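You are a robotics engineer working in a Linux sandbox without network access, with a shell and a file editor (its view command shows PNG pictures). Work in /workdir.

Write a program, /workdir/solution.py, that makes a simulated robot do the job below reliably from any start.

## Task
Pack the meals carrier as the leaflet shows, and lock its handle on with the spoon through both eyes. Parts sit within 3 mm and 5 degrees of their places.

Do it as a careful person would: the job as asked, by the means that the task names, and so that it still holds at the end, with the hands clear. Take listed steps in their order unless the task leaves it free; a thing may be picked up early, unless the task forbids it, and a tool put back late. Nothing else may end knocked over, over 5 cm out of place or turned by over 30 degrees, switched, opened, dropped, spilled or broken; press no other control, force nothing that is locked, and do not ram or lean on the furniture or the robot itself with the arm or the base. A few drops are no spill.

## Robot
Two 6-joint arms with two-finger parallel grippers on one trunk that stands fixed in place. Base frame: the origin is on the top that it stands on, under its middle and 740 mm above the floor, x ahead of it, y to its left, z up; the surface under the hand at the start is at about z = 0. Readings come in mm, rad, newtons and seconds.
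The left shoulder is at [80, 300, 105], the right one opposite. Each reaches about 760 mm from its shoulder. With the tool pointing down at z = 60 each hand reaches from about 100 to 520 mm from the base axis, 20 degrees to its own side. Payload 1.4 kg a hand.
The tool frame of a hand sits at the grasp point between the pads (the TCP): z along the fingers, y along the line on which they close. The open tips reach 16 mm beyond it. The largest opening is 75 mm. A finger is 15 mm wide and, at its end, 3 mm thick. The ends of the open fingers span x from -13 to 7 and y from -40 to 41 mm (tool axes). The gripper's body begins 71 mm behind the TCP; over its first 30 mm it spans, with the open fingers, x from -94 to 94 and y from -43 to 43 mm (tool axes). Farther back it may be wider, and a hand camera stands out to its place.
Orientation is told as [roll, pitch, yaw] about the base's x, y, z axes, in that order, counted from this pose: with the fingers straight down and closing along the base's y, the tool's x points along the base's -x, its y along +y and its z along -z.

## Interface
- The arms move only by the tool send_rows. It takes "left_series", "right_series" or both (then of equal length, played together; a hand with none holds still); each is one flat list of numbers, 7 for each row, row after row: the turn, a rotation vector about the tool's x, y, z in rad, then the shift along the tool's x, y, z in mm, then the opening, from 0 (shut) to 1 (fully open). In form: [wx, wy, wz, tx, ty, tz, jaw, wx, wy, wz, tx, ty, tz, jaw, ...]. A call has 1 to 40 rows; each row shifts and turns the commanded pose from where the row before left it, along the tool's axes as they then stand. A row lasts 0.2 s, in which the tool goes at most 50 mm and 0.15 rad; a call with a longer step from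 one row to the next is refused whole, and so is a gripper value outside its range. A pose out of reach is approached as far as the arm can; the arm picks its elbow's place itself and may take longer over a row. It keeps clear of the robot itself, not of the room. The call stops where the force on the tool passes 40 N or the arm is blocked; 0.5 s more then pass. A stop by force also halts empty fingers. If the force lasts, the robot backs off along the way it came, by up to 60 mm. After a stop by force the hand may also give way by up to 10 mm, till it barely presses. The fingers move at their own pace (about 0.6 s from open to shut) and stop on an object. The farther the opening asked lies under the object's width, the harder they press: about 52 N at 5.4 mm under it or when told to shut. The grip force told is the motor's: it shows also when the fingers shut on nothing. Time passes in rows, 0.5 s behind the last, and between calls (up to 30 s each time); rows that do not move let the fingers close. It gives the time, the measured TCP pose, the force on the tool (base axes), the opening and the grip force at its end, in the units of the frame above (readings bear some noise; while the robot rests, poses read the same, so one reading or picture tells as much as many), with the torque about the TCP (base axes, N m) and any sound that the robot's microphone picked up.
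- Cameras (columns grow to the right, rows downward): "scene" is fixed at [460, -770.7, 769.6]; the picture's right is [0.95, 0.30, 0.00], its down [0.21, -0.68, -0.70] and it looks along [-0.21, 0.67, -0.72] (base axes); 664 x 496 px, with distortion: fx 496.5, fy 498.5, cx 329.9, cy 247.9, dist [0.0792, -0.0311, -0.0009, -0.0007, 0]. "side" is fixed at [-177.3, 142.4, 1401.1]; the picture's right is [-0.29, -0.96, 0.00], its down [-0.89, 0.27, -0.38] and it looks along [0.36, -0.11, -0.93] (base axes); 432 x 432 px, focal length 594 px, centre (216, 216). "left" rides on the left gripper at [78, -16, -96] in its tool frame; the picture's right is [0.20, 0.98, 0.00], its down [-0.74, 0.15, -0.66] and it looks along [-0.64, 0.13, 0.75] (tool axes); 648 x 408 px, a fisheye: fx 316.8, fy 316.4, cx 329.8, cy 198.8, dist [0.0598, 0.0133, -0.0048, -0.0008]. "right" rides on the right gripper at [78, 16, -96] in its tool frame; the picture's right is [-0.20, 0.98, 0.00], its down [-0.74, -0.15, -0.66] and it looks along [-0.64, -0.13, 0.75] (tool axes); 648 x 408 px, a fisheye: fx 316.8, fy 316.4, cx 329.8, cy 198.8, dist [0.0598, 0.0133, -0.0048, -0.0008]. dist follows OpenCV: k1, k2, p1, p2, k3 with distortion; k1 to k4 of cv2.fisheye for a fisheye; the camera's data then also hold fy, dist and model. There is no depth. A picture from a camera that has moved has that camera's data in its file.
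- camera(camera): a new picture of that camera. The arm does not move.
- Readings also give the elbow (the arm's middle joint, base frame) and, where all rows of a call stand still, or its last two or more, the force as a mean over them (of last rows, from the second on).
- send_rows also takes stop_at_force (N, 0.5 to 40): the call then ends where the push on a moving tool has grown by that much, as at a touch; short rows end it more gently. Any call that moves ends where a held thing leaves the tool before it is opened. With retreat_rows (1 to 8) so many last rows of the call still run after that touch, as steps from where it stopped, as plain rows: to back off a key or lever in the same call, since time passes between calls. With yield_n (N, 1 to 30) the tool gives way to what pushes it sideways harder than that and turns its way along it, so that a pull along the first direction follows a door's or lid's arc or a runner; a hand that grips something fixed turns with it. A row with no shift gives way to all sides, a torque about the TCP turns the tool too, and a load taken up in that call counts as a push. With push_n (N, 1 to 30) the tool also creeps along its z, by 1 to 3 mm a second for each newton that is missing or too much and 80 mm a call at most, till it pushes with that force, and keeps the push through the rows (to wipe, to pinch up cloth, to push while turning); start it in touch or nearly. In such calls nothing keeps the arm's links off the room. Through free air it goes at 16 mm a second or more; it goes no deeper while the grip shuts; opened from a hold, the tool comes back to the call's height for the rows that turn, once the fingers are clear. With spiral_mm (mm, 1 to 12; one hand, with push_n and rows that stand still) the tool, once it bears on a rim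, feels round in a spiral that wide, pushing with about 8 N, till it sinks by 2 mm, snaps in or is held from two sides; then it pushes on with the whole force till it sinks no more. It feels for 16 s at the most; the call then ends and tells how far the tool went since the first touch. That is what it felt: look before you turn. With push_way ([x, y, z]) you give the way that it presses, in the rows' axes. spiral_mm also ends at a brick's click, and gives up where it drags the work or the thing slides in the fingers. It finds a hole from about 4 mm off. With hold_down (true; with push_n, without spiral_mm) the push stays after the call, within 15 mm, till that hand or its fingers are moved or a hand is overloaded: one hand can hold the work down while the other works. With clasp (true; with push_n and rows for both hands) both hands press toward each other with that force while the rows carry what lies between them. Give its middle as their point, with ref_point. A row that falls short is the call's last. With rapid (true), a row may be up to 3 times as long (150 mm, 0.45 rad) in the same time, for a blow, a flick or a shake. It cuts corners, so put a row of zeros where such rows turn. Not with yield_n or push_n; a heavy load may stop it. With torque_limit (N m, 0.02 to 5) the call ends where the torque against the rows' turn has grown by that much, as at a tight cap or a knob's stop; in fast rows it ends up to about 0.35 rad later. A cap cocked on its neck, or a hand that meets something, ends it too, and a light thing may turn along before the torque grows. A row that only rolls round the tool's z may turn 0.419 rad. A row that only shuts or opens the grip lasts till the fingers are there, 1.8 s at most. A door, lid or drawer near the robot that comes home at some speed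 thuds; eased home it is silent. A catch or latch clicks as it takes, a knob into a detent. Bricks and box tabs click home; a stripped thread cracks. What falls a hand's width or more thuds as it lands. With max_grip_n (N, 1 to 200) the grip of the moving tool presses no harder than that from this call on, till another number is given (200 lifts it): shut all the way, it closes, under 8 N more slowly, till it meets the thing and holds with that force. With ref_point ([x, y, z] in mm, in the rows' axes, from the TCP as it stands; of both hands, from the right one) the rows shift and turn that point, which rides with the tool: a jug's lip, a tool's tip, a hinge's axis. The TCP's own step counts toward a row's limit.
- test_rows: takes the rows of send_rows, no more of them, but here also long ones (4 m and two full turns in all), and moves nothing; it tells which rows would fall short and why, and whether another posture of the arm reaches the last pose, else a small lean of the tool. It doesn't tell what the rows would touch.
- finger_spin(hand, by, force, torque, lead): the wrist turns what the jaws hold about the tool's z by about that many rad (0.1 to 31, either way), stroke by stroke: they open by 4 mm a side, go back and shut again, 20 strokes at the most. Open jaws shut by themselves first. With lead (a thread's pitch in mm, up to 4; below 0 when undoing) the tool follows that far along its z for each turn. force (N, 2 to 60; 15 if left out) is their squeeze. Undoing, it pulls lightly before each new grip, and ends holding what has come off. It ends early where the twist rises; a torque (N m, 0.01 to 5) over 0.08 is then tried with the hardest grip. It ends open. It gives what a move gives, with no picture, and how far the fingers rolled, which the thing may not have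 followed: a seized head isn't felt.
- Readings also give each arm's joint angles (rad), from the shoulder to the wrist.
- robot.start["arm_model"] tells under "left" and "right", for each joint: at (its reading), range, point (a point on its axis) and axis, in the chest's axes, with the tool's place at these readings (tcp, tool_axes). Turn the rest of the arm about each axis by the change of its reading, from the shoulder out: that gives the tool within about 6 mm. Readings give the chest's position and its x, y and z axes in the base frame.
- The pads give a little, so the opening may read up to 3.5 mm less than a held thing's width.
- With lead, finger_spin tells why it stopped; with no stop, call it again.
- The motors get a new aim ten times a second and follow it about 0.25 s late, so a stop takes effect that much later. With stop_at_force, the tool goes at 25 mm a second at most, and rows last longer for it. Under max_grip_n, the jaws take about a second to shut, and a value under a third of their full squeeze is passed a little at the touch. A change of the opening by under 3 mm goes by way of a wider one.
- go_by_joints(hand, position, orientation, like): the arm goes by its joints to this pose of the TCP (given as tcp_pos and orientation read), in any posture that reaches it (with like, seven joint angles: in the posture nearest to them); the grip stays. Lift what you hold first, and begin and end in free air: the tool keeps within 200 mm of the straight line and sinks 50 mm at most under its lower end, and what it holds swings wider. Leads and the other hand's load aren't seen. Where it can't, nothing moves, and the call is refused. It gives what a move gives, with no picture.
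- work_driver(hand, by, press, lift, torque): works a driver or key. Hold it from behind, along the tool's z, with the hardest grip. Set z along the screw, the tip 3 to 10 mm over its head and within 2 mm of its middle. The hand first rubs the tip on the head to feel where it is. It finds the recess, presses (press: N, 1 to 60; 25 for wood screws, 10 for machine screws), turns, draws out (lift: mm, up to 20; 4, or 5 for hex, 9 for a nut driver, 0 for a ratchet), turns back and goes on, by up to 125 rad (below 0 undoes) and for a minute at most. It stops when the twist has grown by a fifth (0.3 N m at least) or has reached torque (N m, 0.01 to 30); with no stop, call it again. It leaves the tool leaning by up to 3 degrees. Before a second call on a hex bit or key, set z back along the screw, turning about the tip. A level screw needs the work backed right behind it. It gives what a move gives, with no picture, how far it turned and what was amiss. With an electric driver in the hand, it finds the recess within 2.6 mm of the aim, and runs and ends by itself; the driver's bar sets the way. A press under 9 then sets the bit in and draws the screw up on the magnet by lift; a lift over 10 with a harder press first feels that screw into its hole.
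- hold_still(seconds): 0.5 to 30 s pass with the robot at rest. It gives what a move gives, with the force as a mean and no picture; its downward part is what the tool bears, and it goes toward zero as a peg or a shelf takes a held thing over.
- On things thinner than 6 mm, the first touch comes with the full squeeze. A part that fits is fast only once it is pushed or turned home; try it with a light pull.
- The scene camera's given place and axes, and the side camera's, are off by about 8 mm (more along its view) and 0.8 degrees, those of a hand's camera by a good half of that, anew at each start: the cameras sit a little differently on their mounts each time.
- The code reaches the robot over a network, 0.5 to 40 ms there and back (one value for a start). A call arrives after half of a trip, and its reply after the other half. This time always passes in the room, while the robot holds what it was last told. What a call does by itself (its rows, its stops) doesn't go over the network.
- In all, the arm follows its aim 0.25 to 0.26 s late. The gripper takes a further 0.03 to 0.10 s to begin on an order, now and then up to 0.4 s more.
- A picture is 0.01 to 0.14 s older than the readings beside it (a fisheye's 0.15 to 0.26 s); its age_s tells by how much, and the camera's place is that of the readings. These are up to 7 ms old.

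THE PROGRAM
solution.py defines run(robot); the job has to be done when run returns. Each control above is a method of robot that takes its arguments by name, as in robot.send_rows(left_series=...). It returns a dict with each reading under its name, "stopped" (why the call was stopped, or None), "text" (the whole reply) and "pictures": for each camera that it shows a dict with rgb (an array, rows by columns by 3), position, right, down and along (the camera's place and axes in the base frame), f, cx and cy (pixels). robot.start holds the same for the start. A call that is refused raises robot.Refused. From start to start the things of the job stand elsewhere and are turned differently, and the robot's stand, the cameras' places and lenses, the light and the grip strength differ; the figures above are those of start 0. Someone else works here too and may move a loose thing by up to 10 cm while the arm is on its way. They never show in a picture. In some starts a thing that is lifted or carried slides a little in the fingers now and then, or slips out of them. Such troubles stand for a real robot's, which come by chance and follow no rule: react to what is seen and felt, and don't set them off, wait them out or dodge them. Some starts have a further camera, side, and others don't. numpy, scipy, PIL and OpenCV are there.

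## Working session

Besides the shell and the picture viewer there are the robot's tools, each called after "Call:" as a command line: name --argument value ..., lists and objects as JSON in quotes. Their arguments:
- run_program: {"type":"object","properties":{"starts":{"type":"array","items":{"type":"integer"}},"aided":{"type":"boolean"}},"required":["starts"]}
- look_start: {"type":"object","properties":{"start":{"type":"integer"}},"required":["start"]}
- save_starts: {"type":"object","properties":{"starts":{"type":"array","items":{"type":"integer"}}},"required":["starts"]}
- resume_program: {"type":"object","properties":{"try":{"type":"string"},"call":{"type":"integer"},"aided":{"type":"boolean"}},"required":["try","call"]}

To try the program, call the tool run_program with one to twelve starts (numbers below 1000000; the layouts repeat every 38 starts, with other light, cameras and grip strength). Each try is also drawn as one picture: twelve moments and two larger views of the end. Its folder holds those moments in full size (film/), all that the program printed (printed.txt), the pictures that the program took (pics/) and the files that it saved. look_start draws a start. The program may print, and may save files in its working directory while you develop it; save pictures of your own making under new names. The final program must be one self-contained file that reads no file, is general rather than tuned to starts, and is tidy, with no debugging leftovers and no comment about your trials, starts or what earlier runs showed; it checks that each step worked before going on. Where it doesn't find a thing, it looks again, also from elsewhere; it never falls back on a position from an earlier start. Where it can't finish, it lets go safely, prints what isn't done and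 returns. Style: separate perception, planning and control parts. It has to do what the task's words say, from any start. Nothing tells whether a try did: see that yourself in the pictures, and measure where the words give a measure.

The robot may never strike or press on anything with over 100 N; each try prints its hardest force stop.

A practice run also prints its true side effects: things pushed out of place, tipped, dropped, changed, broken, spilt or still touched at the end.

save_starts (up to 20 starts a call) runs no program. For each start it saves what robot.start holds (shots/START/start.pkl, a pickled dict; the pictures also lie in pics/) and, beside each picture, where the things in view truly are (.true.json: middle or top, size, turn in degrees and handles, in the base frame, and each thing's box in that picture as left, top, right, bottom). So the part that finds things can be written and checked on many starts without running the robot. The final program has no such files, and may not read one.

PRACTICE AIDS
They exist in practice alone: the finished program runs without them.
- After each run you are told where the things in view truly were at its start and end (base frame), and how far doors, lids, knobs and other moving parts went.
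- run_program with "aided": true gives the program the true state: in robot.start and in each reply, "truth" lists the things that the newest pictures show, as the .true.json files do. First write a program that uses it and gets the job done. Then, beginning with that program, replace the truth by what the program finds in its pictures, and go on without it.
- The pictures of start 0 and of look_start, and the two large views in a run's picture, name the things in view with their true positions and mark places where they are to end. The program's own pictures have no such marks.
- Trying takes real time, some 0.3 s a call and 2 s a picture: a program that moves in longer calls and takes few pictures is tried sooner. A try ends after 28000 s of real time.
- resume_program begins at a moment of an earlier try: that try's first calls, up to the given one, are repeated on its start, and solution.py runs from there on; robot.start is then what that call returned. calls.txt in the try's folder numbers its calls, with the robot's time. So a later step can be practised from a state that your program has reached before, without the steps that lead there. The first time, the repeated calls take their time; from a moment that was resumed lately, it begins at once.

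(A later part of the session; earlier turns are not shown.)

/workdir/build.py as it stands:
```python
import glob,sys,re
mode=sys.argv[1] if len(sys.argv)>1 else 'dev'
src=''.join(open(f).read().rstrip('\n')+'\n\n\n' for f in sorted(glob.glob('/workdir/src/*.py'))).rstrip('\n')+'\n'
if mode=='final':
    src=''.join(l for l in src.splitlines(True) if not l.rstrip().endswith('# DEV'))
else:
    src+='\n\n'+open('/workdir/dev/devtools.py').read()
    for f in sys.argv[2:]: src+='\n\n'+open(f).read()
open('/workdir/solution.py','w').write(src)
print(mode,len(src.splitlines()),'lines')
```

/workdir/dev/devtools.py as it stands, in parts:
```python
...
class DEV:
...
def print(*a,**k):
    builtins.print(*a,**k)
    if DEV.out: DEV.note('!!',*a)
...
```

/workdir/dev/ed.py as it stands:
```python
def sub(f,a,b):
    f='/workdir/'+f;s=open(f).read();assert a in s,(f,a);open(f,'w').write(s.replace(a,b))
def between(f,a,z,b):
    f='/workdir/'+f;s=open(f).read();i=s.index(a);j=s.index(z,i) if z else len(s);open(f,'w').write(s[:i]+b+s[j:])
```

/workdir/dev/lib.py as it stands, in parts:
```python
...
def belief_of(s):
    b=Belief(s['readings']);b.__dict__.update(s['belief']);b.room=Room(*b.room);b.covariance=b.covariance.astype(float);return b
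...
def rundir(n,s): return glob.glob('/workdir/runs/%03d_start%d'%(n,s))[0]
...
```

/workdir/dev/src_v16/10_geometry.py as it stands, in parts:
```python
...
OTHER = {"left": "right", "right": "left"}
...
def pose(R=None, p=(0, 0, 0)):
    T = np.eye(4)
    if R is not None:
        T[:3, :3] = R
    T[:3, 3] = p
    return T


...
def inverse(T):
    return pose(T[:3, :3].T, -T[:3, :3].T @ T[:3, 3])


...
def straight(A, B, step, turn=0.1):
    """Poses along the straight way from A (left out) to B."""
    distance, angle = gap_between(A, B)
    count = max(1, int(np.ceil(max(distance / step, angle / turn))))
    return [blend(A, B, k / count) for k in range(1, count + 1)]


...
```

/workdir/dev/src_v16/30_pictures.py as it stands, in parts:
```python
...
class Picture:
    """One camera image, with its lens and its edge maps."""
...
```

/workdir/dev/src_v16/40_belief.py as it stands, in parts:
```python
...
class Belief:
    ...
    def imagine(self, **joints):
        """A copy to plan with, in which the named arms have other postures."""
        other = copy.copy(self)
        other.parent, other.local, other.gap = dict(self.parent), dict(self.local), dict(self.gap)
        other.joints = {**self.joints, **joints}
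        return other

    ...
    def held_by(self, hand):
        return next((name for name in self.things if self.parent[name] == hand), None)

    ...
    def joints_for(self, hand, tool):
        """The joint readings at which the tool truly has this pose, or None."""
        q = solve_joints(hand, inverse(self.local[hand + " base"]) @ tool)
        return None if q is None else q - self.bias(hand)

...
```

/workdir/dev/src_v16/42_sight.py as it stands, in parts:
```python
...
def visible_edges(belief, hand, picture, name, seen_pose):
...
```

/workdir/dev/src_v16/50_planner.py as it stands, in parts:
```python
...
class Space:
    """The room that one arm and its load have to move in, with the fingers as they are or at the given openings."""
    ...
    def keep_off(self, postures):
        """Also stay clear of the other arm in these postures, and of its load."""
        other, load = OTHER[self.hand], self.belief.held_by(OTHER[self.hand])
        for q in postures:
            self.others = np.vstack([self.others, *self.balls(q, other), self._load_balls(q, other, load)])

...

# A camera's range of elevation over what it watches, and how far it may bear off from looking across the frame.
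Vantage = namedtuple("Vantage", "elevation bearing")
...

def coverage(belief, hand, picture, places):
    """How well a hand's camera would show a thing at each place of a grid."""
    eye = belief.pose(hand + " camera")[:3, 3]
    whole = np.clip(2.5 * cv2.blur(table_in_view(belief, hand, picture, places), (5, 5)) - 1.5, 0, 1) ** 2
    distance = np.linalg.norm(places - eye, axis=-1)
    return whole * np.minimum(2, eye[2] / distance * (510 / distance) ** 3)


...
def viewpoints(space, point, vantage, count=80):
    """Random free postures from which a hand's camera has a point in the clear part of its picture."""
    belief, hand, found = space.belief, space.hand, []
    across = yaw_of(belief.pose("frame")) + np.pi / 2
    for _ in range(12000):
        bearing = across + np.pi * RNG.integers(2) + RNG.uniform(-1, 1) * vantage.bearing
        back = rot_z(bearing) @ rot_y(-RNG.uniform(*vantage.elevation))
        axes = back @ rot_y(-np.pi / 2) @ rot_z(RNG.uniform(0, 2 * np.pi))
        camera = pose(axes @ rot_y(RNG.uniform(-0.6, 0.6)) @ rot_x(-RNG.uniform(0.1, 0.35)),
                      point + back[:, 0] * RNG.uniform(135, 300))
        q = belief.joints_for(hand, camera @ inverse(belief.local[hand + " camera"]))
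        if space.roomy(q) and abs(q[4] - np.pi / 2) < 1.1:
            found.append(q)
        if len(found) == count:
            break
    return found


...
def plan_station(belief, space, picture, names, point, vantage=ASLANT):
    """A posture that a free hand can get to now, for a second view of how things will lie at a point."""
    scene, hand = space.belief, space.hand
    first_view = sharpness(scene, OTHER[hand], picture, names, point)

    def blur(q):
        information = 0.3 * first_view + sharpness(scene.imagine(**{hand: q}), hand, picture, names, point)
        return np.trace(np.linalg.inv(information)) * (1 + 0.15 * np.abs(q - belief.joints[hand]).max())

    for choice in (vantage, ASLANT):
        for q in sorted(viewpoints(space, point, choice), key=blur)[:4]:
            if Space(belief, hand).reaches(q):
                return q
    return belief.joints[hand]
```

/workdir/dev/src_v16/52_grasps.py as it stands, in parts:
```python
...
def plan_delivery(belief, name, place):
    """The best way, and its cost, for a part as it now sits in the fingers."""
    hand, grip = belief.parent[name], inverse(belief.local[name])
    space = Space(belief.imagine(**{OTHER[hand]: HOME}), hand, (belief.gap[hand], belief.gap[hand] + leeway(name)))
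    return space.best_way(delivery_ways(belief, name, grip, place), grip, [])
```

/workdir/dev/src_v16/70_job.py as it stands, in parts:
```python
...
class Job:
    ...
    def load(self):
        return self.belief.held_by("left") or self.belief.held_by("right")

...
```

```bash
cd /workdir && export OMP_NUM_THREADS=1 OPENBLAS_NUM_THREADS=1 && python - <<'E'
exec(open('dev/ed.py').read())
f='src/50_planner.py'
between(f,"# A camera's range of elevation","\n\n\ndef coverage",'''# A camera's ranges of elevation and distance, and how far it may bear off from looking across the frame.
Vantage = namedtuple("Vantage", "elevation distance bearing", defaults=[(135, 300), np.pi / 2])
ASLANT, AFAR = Vantage((0.3, 1.25)), Vantage((0.3, 1.25), (280, 430))
ABOVE, BESIDE = Vantage((0.9, 1.45)), Vantage((-0.02, 0.12), bearing=0.65)''')
sub(f,'RNG.uniform(135, 300)','RNG.uniform(*vantage.distance)')
sub(f,'for choice in (vantage, ASLANT):','for choice in (vantage, ASLANT, AFAR):')
E
cat > dev/t12.py <<'E'
exec(open('/workdir/dev/lib.py').read())
DEV.quiet=True
LENS=Picture(pickle.load(open('/workdir/shots/0/start.pkl','rb'))['pictures']['left'])
for rn,st,k in [(32,207,18),(32,209,30),(32,217,32),(33,219,58),(33,224,18),(33,226,38),(33,230,72),(35,231,54),(38,257,30),(38,257,62),(38,263,56),(38,264,49)][int(sys.argv[1])::2]:
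    b=belief_of(pickle.load(open(rundir(rn,st)+'/s%03d.pkl'%k,'rb')));n=b.held_by('left') or b.held_by('right');h=b.parent[n];g=inverse(b.local[n])
    way,_=plan_delivery(b,n,None);post=[b.joints_for(h,T@g) for a,c in zip(way[:1]+way,way) for T in straight(a,c,35)]
    s=Space(b.imagine(**{h:post[-1]}),OTHER[h]);s.keep_off(post);p=way[-1][:3,3]
    def cnt(q):
        sc=s.belief.imagine(**{OTHER[h]:q});k=OTHER[h]
        return [len(visible_edges(sc,k,LENS,m,inverse(sc.pose(k+' camera'))@sc.pose(m))[0]) for m in (n,'frame')]
    V=viewpoints(s,p,ASLANT);q=plan_station(b,s,LENS,[n,'frame'],p)
    print(st,n,h,'was',b.joints[OTHER[h]],len(V),max([cnt(q)[0] for q in V] or [0]),len(viewpoints(s,p,AFAR)),q,cnt(q),flush=True)
E
(python dev/t12.py 0 > dev/o1 2>&1 &); python dev/t12.py 1; sleep 5; cat dev/o1; python dev/t7.py
```

```text
209 rice tin left was [-0.   -0.29  1.3   1.3   1.57  0.  ] 1 111 80 [ 1.38  0.1   1.84  0.53  1.4  -0.14] [112, 130]
219 curry tin left was [ 0.   -0.29  1.29  1.3   1.57 -0.01] 0 0 67 [0.46 0.36 1.61 0.98 0.83 0.03] [62, 152]
226 rice tin right was [-0.   -0.31  1.31  1.29  1.57 -0.  ] 0 0 42 [0.04 0.62 1.45 0.84 0.5  1.69] [68, 86]
231 dal tin right was [-0.   -0.3   1.3   1.3   1.57 -0.  ] 0 0 22 [ 0.1   0.59  1.02  1.03  0.69 -1.54] [106, 117]
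257 curry tin left was [-0.01 -0.31  1.31  1.29  1.56 -0.01] 0 0 80 [ 1.3  -0.27  2.35  0.35  1.78 -1.73] [56, 156]
264 dal tin right was [-0.   -0.3   1.3   1.3   1.57 -0.  ] 0 0 31 [0.06 0.59 1.46 0.84 0.58 1.79] [100, 94]
207 rice tin left was [-0.   -0.3   1.3   1.3   1.57  0.  ] 0 0 16 [ 0.35  0.22  1.75  1.    0.77 -0.48] [72, 111]
217 rice tin right was [ 0.   -0.3   1.3   1.3   1.57  0.  ] 0 0 32 [0.1  0.36 1.79 0.79 0.85 1.96] [120, 119]
224 rice tin left was [-0.   -0.3   1.3   1.3   1.57  0.  ] 0 0 16 [ 2.14  0.76  1.19  1.29  2.59 -1.46] [139, 128]
230 empty tin right was [-0.   -0.3   1.3   1.3   1.57 -0.  ] 0 0 0 [-0.   -0.3   1.3   1.3   1.57 -0.  ] [0, 0]
257 rice tin left was [ 0.   -0.3   1.3   1.3   1.58  0.  ] 0 0 31 [ 1.07 -0.43  2.59 -0.11  1.25  0.49] [103, 199]
cup right 5.8 lean 36.0 1 1.8s {} [ 0.   -0.3   1.3   1.3   1.57  0.  ]
lid left 2.5 lean 36.0 54 3.4s {} [ 0.89 -0.36  2.29 -0.29  1.01  1.95]
handle left 1.9 lean 44.0 53 3.3s {} [0.75 0.32 1.44 1.41 0.77 0.3 ]
spoon right 0.9 lean 28.0 0 1.9s {} [ 0.09 -0.65  1.85  1.43  0.72 -1.97]
```

```bash
cd /workdir && ls && ls src dev | head -80 && diff -r src dev/src_v16 | head -120; grep -n "arrival_error" -A22 src/*.py | head -90
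```

```text
build.py
dev
pics
runs
shots
solution.py
src
start0
dev:
a.png
aided.py
aided_maps.pkl
all.txt
askew107.pkl
askew132.pkl
askewtest.py
b.png
c.png
cam0.py
cams20.pkl
cams5.pkl
cuptest.py
d.png
devtools.py
dims.pkl
dims5.pkl
droop.py
drop.py
ed.py
exp.py
expl.py
fall_c1.pkl
fall_c2.pkl
fall_f2.pkl
fall_h1.pkl
falltest.py
final_v12.py
final_v15.py
final_v16.py
finalstat.py
findtest.py
kin.py
leaf.png
leafims.pkl
lib.py
lib0.py
mont.py
o1
o2
off1.py
off2.py
off2b.py
off3.py
off4.py
off_004_start5.pkl
off_006_start20.pkl
release.py
replay.py
resume.py
reviewtest.py
righttest.py
scenes0.png
scenes12.png
scenes24.png
scenes36.png
seatstat.py
shapes0.py
sites.py
slips.py
spoonstat.py
src_v1
src_v10
src_v11
src_v12
src_v13
src_v14
src_v14b
src_v15
src_v16
src_v2
src_v3
src_v4
src_v5
src_v6
src_v7
src_v8
src_v9
diff -r src/50_planner.py dev/src_v16/50_planner.py
217,220c217,219
< # A camera's ranges of elevation and distance, and how far it may bear off from looking across the frame.
< Vantage = namedtuple("Vantage", "elevation distance bearing", defaults=[(135, 300), np.pi / 2])
< ASLANT, AFAR = Vantage((0.3, 1.25)), Vantage((0.3, 1.25), (280, 430))
< ABOVE, BESIDE = Vantage((0.9, 1.45)), Vantage((-0.02, 0.12), bearing=0.65)
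---
> # A camera's range of elevation over what it watches, and how far it may bear off from looking across the frame.
> Vantage = namedtuple("Vantage", "elevation bearing")
> ASLANT, ABOVE, BESIDE = Vantage((0.3, 1.25), np.pi / 2), Vantage((0.9, 1.45), np.pi / 2), Vantage((-0.02, 0.12), 0.65)
256c255
<                       point + back[:, 0] * RNG.uniform(*vantage.distance))
---
>                       point + back[:, 0] * RNG.uniform(135, 300))
290c289
<     for choice in (vantage, ASLANT, AFAR):
---
>     for choice in (vantage, ASLANT):
src/70_job.py:133:    def _pass(self, hand, base, gate, look, arrival_error=None):
src/70_job.py-134-        """Creep up to a gate and go through it if the pictures show that it is met; else back off and try anew."""
src/70_job.py-135-        belief, aim, blocks = self.belief, gate, 0
src/70_job.py-136-        for attempt in range(9):
src/70_job.py-137-            lenience = 1 + 0.07 * attempt
src/70_job.py-138-            if belief.held_by(hand) == "spoon":
src/70_job.py-139-                foresee_droop(belief, self.hold, self.attempts)
src/70_job.py-140-            self.attempts += 1
src/70_job.py-141-            self._bring(hand, base, aim.start, gate.point, BACK if attempt else BRISK)
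src/70_job.py-142-            self._bring(hand, base, aim.pose, gate.point, CREEP)
src/70_job.py-143-            look()
src/70_job.py-144-            if gate_error(aim, belief.relation(base, belief.held_by(hand) or hand)[0]) > lenience**2:
src/70_job.py-145-                continue
src/70_job.py-146-            try:
src/70_job.py-147-                if gate.beyond is not None:
src/70_job.py-148-                    self._bring(hand, base, aim.beyond, gate.point, PUSH)
src/70_job.py:149:                if arrival_error is None or arrival_error() < lenience:
src/70_job.py-150-                    return
src/70_job.py-151-            except Blocked:
src/70_job.py-152-                DEV.note("  BLOCKED")  # DEV
src/70_job.py-153-                blocks += 1
src/70_job.py-154-                aim = regate(gate, blocks)
src/70_job.py-155-        raise Setback(f"the {hand} hand does not come into line")
src/70_job.py-156-
src/70_job.py-157-    def pick(self, name, place):
src/70_job.py-158-        """Take a part so that it can be brought to a place, or to its seat."""
src/70_job.py-159-        belief, pick = self.belief, plan_pick(self.belief, name, place)
src/70_job.py-160-        if pick is None:
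src/70_job.py-161-            belief.forget(name)
src/70_job.py-162-            belief.strays.add(name)
src/70_job.py-163-            raise Setback(f"no hand can bring the {name} to its place")
src/70_job.py-164-        hand, grasp, arm, planned = pick.hand, pick.grasp, self.arms[pick.hand], belief.pose(name)
src/70_job.py-165-        stops = [inverse(planned) @ T @ grasp.grip for T in pick.way]
src/70_job.py-166-
src/70_job.py-167-        def look(names, others=()):
src/70_job.py-168-            self.check([hand], names, others)
src/70_job.py-169-            if np.greater(gap_between(planned, belief.pose(name)), (20, 0.2) if arm.trail else (10, 0.12)).any():
src/70_job.py-170-                raise Setback(f"the {name} has moved")
src/70_job.py-171-
--
src/70_job.py:223:        def arrival_error():
src/70_job.py-224-            look()
src/70_job.py-225-            DEV.note("held " + ps(belief.relation(base, name)[0]))  # DEV
src/70_job.py-226-            return seat_error(belief, name) / 0.58 if base else gap_between(belief.pose(name), stops[-1])[0] / 5
src/70_job.py-227-
src/70_job.py-228-        belief.tried.append((hand, postures[-1]))
src/70_job.py-229-        self.go_home(OTHER[hand])
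src/70_job.py-230-        self.travel(hand, postures[0])
src/70_job.py-231-        groups = passages(name, stops, base)
src/70_job.py-232-        for gates in groups:
src/70_job.py-233-            T = belief.pose(base) @ (gates[0].pose if name == "spoon" else stops[-1])
src/70_job.py-234-            space = Space(belief.imagine(**{hand: belief.joints_for(hand, T @ grip)}), OTHER[hand])
src/70_job.py-235-            space.keep_off(postures)
src/70_job.py-236-            stations = [plan_station(belief, space, self.lens, names, apply(T, gates[-1].point), vantage)
src/70_job.py-237-                        for vantage in ((ABOVE, BESIDE) if base and name == "spoon" else (ASLANT,))]
src/70_job.py-238-            if not arm.trail:
src/70_job.py-239-                look()
src/70_job.py-240-                self._bring(hand, base, stops[0])
src/70_job.py-241-            for gate in gates:
src/70_job.py-242-                arm.mark()
src/70_job.py:243:                self._pass(hand, base, gate, look, arrival_error if gate is groups[-1][-1] else None)
src/70_job.py-244-        self.let_go(name, base)
src/70_job.py-245-        arm.advance(straight(arm.wanted, belief.links(hand, arm.trail[-1])[-1], 20)[0], manner=CREEP)
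src/70_job.py-246-        arm.withdraw(1)
src/70_job.py-247-        look()
src/70_job.py-248-        arm.withdraw()
src/70_job.py-249-
src/70_job.py-250-    def set_down(self, name):
src/70_job.py-251-        """Put the held part on a free spot, by feel. If it has no way there as it lies now, it goes as gripped."""
src/70_job.py-252-        belief, hand = self.belief, self.belief.parent[name]
src/70_job.py-253-        arm, way = self.arms[hand], plan_parking(belief, name)
src/70_job.py-254-        if way is None:
src/70_job.py-255-            belief.local[name] = self.hold
src/70_job.py-256-            way = plan_parking(belief, name)
src/70_job.py-257-        if way is None:
src/70_job.py-258-            raise Setback(f"there is no place to put the {name} down")
src/70_job.py-259-        above, down = (belief.joints_for(hand, T @ inverse(belief.local[name])) for T in way)
src/70_job.py-260-        belief.tried.append((hand, down))
src/70_job.py-261-        self.go_home(OTHER[hand])
src/70_job.py-262-        self.travel(hand, above)
src/70_job.py-263-        self.check([hand], [], self.neighbours(way[-1]))
src/70_job.py-264-        arm.mark()
src/70_job.py-265-        with contextlib.suppress(Blocked):
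```

```bash
cd /workdir && grep -n "def seat_error" -A28 src/*.py; grep -n "seat_error" src/*.py; sed -n 195,222p src/70_job.py
```

```text
src/52_grasps.py:184:def seat_error(belief, name):
src/52_grasps.py-185-    """How far a part is from its seat, and the cup also from the middle of its tin, as a share of what may be."""
src/52_grasps.py-186-    T = belief.relation("frame", name)[0]
src/52_grasps.py-187-    middles = [(SPOON_SEAT * np.sign(T[0, 0]), 0) if name == "spoon" else (0, 0)]
src/52_grasps.py-188-    middles += [belief.local["empty tin"][:2, 3]] if name == "cup" else []
src/52_grasps.py-189-    aside = np.linalg.norm(apply(T, SPOON_TOP * UP * (name == "spoon"))[:2] - np.array(middles), axis=1).max()
src/52_grasps.py-190-    turn = wrap(yaw_of(T), np.pi) if SHAPES[name].symmetry else 0
src/52_grasps.py-191-    most_rise, most_tilt = {"spoon": (8, 0.5), "cup": (2.8, 0.085), "handle": (2.8, 0.085)}.get(name, (2.8, 0.055))
src/52_grasps.py-192-    return max(aside / 3, abs(T[2, 3] - SEAT_HEIGHT[name]) / most_rise, tilt_of(T) / most_tilt, abs(turn) / 0.085)
src/52_grasps.py-193-
src/52_grasps.py-194-
src/52_grasps.py-195-def plan_picks(belief, name):
src/52_grasps.py-196-    """The best way to a part for each hand and grasp that can take it, the least awkward first."""
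src/52_grasps.py-197-    picks, awkward = [], name in belief.askew or name in belief.strays and belief.parent[name] is None
src/52_grasps.py-198-    for hand, grasp in itertools.product(HANDS, GRASPS[name] + (SPARE_GRASPS[name] if awkward else [])):
src/52_grasps.py-199-        space = Space(belief.imagine(**{OTHER[hand]: HOME}), hand, (grasp.width, opening_for(belief, name, grasp)))
src/52_grasps.py-200-        if belief.parent[name] == "frame":
src/52_grasps.py-201-            ends = [belief.local[name] @ turn for turn in turns(name)]
src/52_grasps.py-202-            ways = [(0, way_in(name, belief.pose("frame"), end, grasp.grip)) for end in ends]
src/52_grasps.py-203-        else:
src/52_grasps.py-204-            ways = table_ways(name, belief.pose(name), grasp.grip, grasp.slews)
src/52_grasps.py-205-        way, cost = space.best_way(ways, grasp.grip, [name])
src/52_grasps.py-206-        if way:
src/52_grasps.py-207-            wrist_sag = sag(hand, belief.joints_for(hand, way[-1] @ grasp.grip), name, inverse(grasp.grip))[3:]
src/52_grasps.py-208-            picks.append(Pick(hand, grasp, way, cost + grasp.cost + 150 * max(0, np.linalg.norm(wrist_sag) - 0.06)))
src/52_grasps.py-209-    return sorted(picks, key=lambda pick: pick.cost)
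src/52_grasps.py-210-
src/52_grasps.py-211-
src/52_grasps.py-212-def leeway(name):
src/52_grasps.py:184:def seat_error(belief, name):
src/70_job.py:226:            return seat_error(belief, name) / 0.58 if base else gap_between(belief.pose(name), stops[-1])[0] / 5
src/70_job.py:410:        seated = seat_error(self.belief, name) < min(1.0, 0.82 + 0.05 * self.setbacks)
        gap = arm.set_opening(0)
        DEV.note("%s grip %.1f" % (hand, gap))  # DEV
        if gap < EMPTY_GAP or abs(gap - width) > 5:
            belief.forget(name)
            arm.set_opening(opening)
            raise Setback(f"the fingers did not close on the {name}")
        belief.attach(name, hand)
        self.hold, self.attempts = belief.local[name], 0
        belief.strays.discard(name)
        belief.loosen(name, (2, 2, 2, *((0.012, 0.025, 0.04) if name == "spoon" else [0.055] * 3)), inverse(self.hold))
        arm.bear(True)

    def deliver(self, name, place):
        """Bring the part in the fingers to a place on the table, or to its seat, and let go of it there."""
        belief, hand = self.belief, self.belief.parent[name]
        arm, base, grip = self.arms[hand], "frame" if place is None else None, inverse(belief.local[name])
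        way, _ = plan_delivery(belief, name, place)
        DEV.note("cost %.1f" % _)  # DEV
        if way is None or not (base or is_free(belief, name, place)):
            self.set_down(name)
            raise Setback(f"there was no way for the {name} as it was held")
        names, others = ([name, base], LANDMARKS[name]) if base else ([name], self.neighbours(place))
        stops = [inverse(belief.pose(base)) @ T for T in way]
        postures = [belief.joints_for(hand, T @ grip) for a, b in zip(way[:1] + way, way) for T in straight(a, b, 35)]

        def look():
            self.watch(OTHER[hand], stations, names, others)
```

```bash
cd /workdir && ls runs | tail -14; for d in runs/038*; do echo $d; grep -n "held\|== \|let go\|cup" $d/printed.txt | grep -i -A4 "cup" | grep "held" | head -0; done; d=$(ls -d runs/038*257*); grep -n "held" $d/printed.txt | head -20
```

```text
037_start246
037_start250
038_start248
038_start255
038_start256
038_start257
038_start258
038_start260
038_start261
038_start262
038_start263
038_start264
038_start265
038_start266
runs/038_start248
runs/038_start255
runs/038_start256
runs/038_start257
runs/038_start258
runs/038_start260
runs/038_start261
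runs/038_start262
runs/038_start263
runs/038_start264
runs/038_start265
runs/038_start266
```

```bash
cd /workdir && ls runs/038_start257 | head -20; for d in runs/038*; do echo $d; f=$(ls $d/*.txt | grep -v "calls\|printed" | head -1); grep -n "held" $f | awk '{print}' | grep -E " (129|130|131|132|133|134|135|136|137|138|139)\.[0-9]" | head -8; done
```

```text
calls.txt
ck0.pkl
ck1.pkl
ck10.pkl
ck2.pkl
ck3.pkl
ck4.pkl
ck5.pkl
ck6.pkl
ck7.pkl
ck8.pkl
ck9.pkl
film
film.png
log.pkl
pics
printed.txt
s000.pkl
s001.pkl
s002.pkl
runs/038_start248
561: 555 held [-0.9 -0.6 131.4 | 0.1 0.1 y169.9]
643: 622 held [-2.2 -0.5 137.0 | 0.5 -0.2 y140.0]
660: 628 held [-1.2 -0.6 136.4 | 0.4 -0.0 y140.0]
runs/038_start255
497: 487 held [1.0 -1.4 131.6 | -0.4 0.2 y-30.0]
581: 557 held [1.8 -0.4 136.5 | -0.2 -0.1 y-90.0]
runs/038_start256
702: 742 held [0.6 -0.3 131.4 | 0.0 0.4 y10.3]
777: 805 held [0.3 -1.5 137.0 | -0.1 0.7 y-30.1]
runs/038_start257
490: 494 held [0.0 -0.3 131.6 | -0.2 -0.0 y39.9]
625: 616 held [0.8 -1.4 136.7 | 0.1 0.4 y49.6]
runs/038_start258
612: 599 held [-1.1 0.8 131.9 | 0.1 -0.1 y-149.9]
767: 729 held [-0.7 2.2 136.8 | 0.3 -0.3 y-180.0]
786: 735 held [-0.4 0.8 136.4 | 0.1 0.1 y-179.9]
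863: 812 held [0.6 2.2 138.0 | -0.0 -0.2 y-169.7]
882: 818 held [0.4 1.6 136.2 | 0.1 -0.2 y-170.1]
runs/038_start260
529: 490 held [0.4 0.2 131.9 | -0.6 -0.3 y30.1]
597: 553 held [1.2 0.3 136.5 | -0.1 -0.1 y0.1]
runs/038_start261
501: 468 held [1.2 -1.0 131.9 | -0.4 0.2 y0.2]
574: 535 held [-0.8 -2.1 137.2 | 0.3 0.3 y-20.0]
593: 541 held [-0.8 -3.1 137.3 | 0.3 0.6 y-19.9]
612: 547 held [-0.2 -2.1 137.7 | 0.3 0.6 y-20.0]
631: 553 held [-0.8 -2.9 137.3 | 0.1 1.0 y-20.1]
650: 559 held [-0.1 -1.7 137.3 | 0.1 0.8 y-19.9]
runs/038_start262
406: 396 held [-0.3 0.7 131.7 | -0.3 0.0 y-79.9]
478: 460 held [0.3 1.3 136.6 | -0.4 0.0 y-60.0]
runs/038_start263
611: 620 held [1.1 -1.0 131.6 | -0.1 -0.0 y0.0]
684: 687 held [1.3 -2.4 137.0 | -0.1 0.6 y-50.0]
703: 693 held [-0.1 -2.0 136.5 | 0.1 0.5 y-50.3]
722: 699 held [0.1 -0.5 136.9 | 0.0 0.7 y-49.6]
runs/038_start264
513: 488 held [0.1 -0.2 131.7 | 0.2 0.1 y-159.7]
583: 544 held [-0.7 0.7 136.5 | 0.1 -0.1 y109.8]
runs/038_start265
507: 480 held [0.9 -0.0 131.8 | -0.3 0.1 y-9.9]
582: 547 held [-0.7 -0.4 136.2 | -0.0 0.6 y-100.0]
runs/038_start266
502: 499 held [-0.6 -0.7 131.6 | -0.1 -0.1 y-10.1]
572: 565 held [0.2 -0.3 136.9 | -0.2 0.1 y30.0]
```

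```bash
cd /workdir && cp -r src dev/src_v17 && python build.py final && cp solution.py dev/final_v17.py && python dev/unused.py; awk 'length>120' solution.py; grep -c DEV solution.py; wc -l solution.py; python -c "import solution"
```

```text
final 2663 lines
unused ['run']
0
2663 solution.py
```

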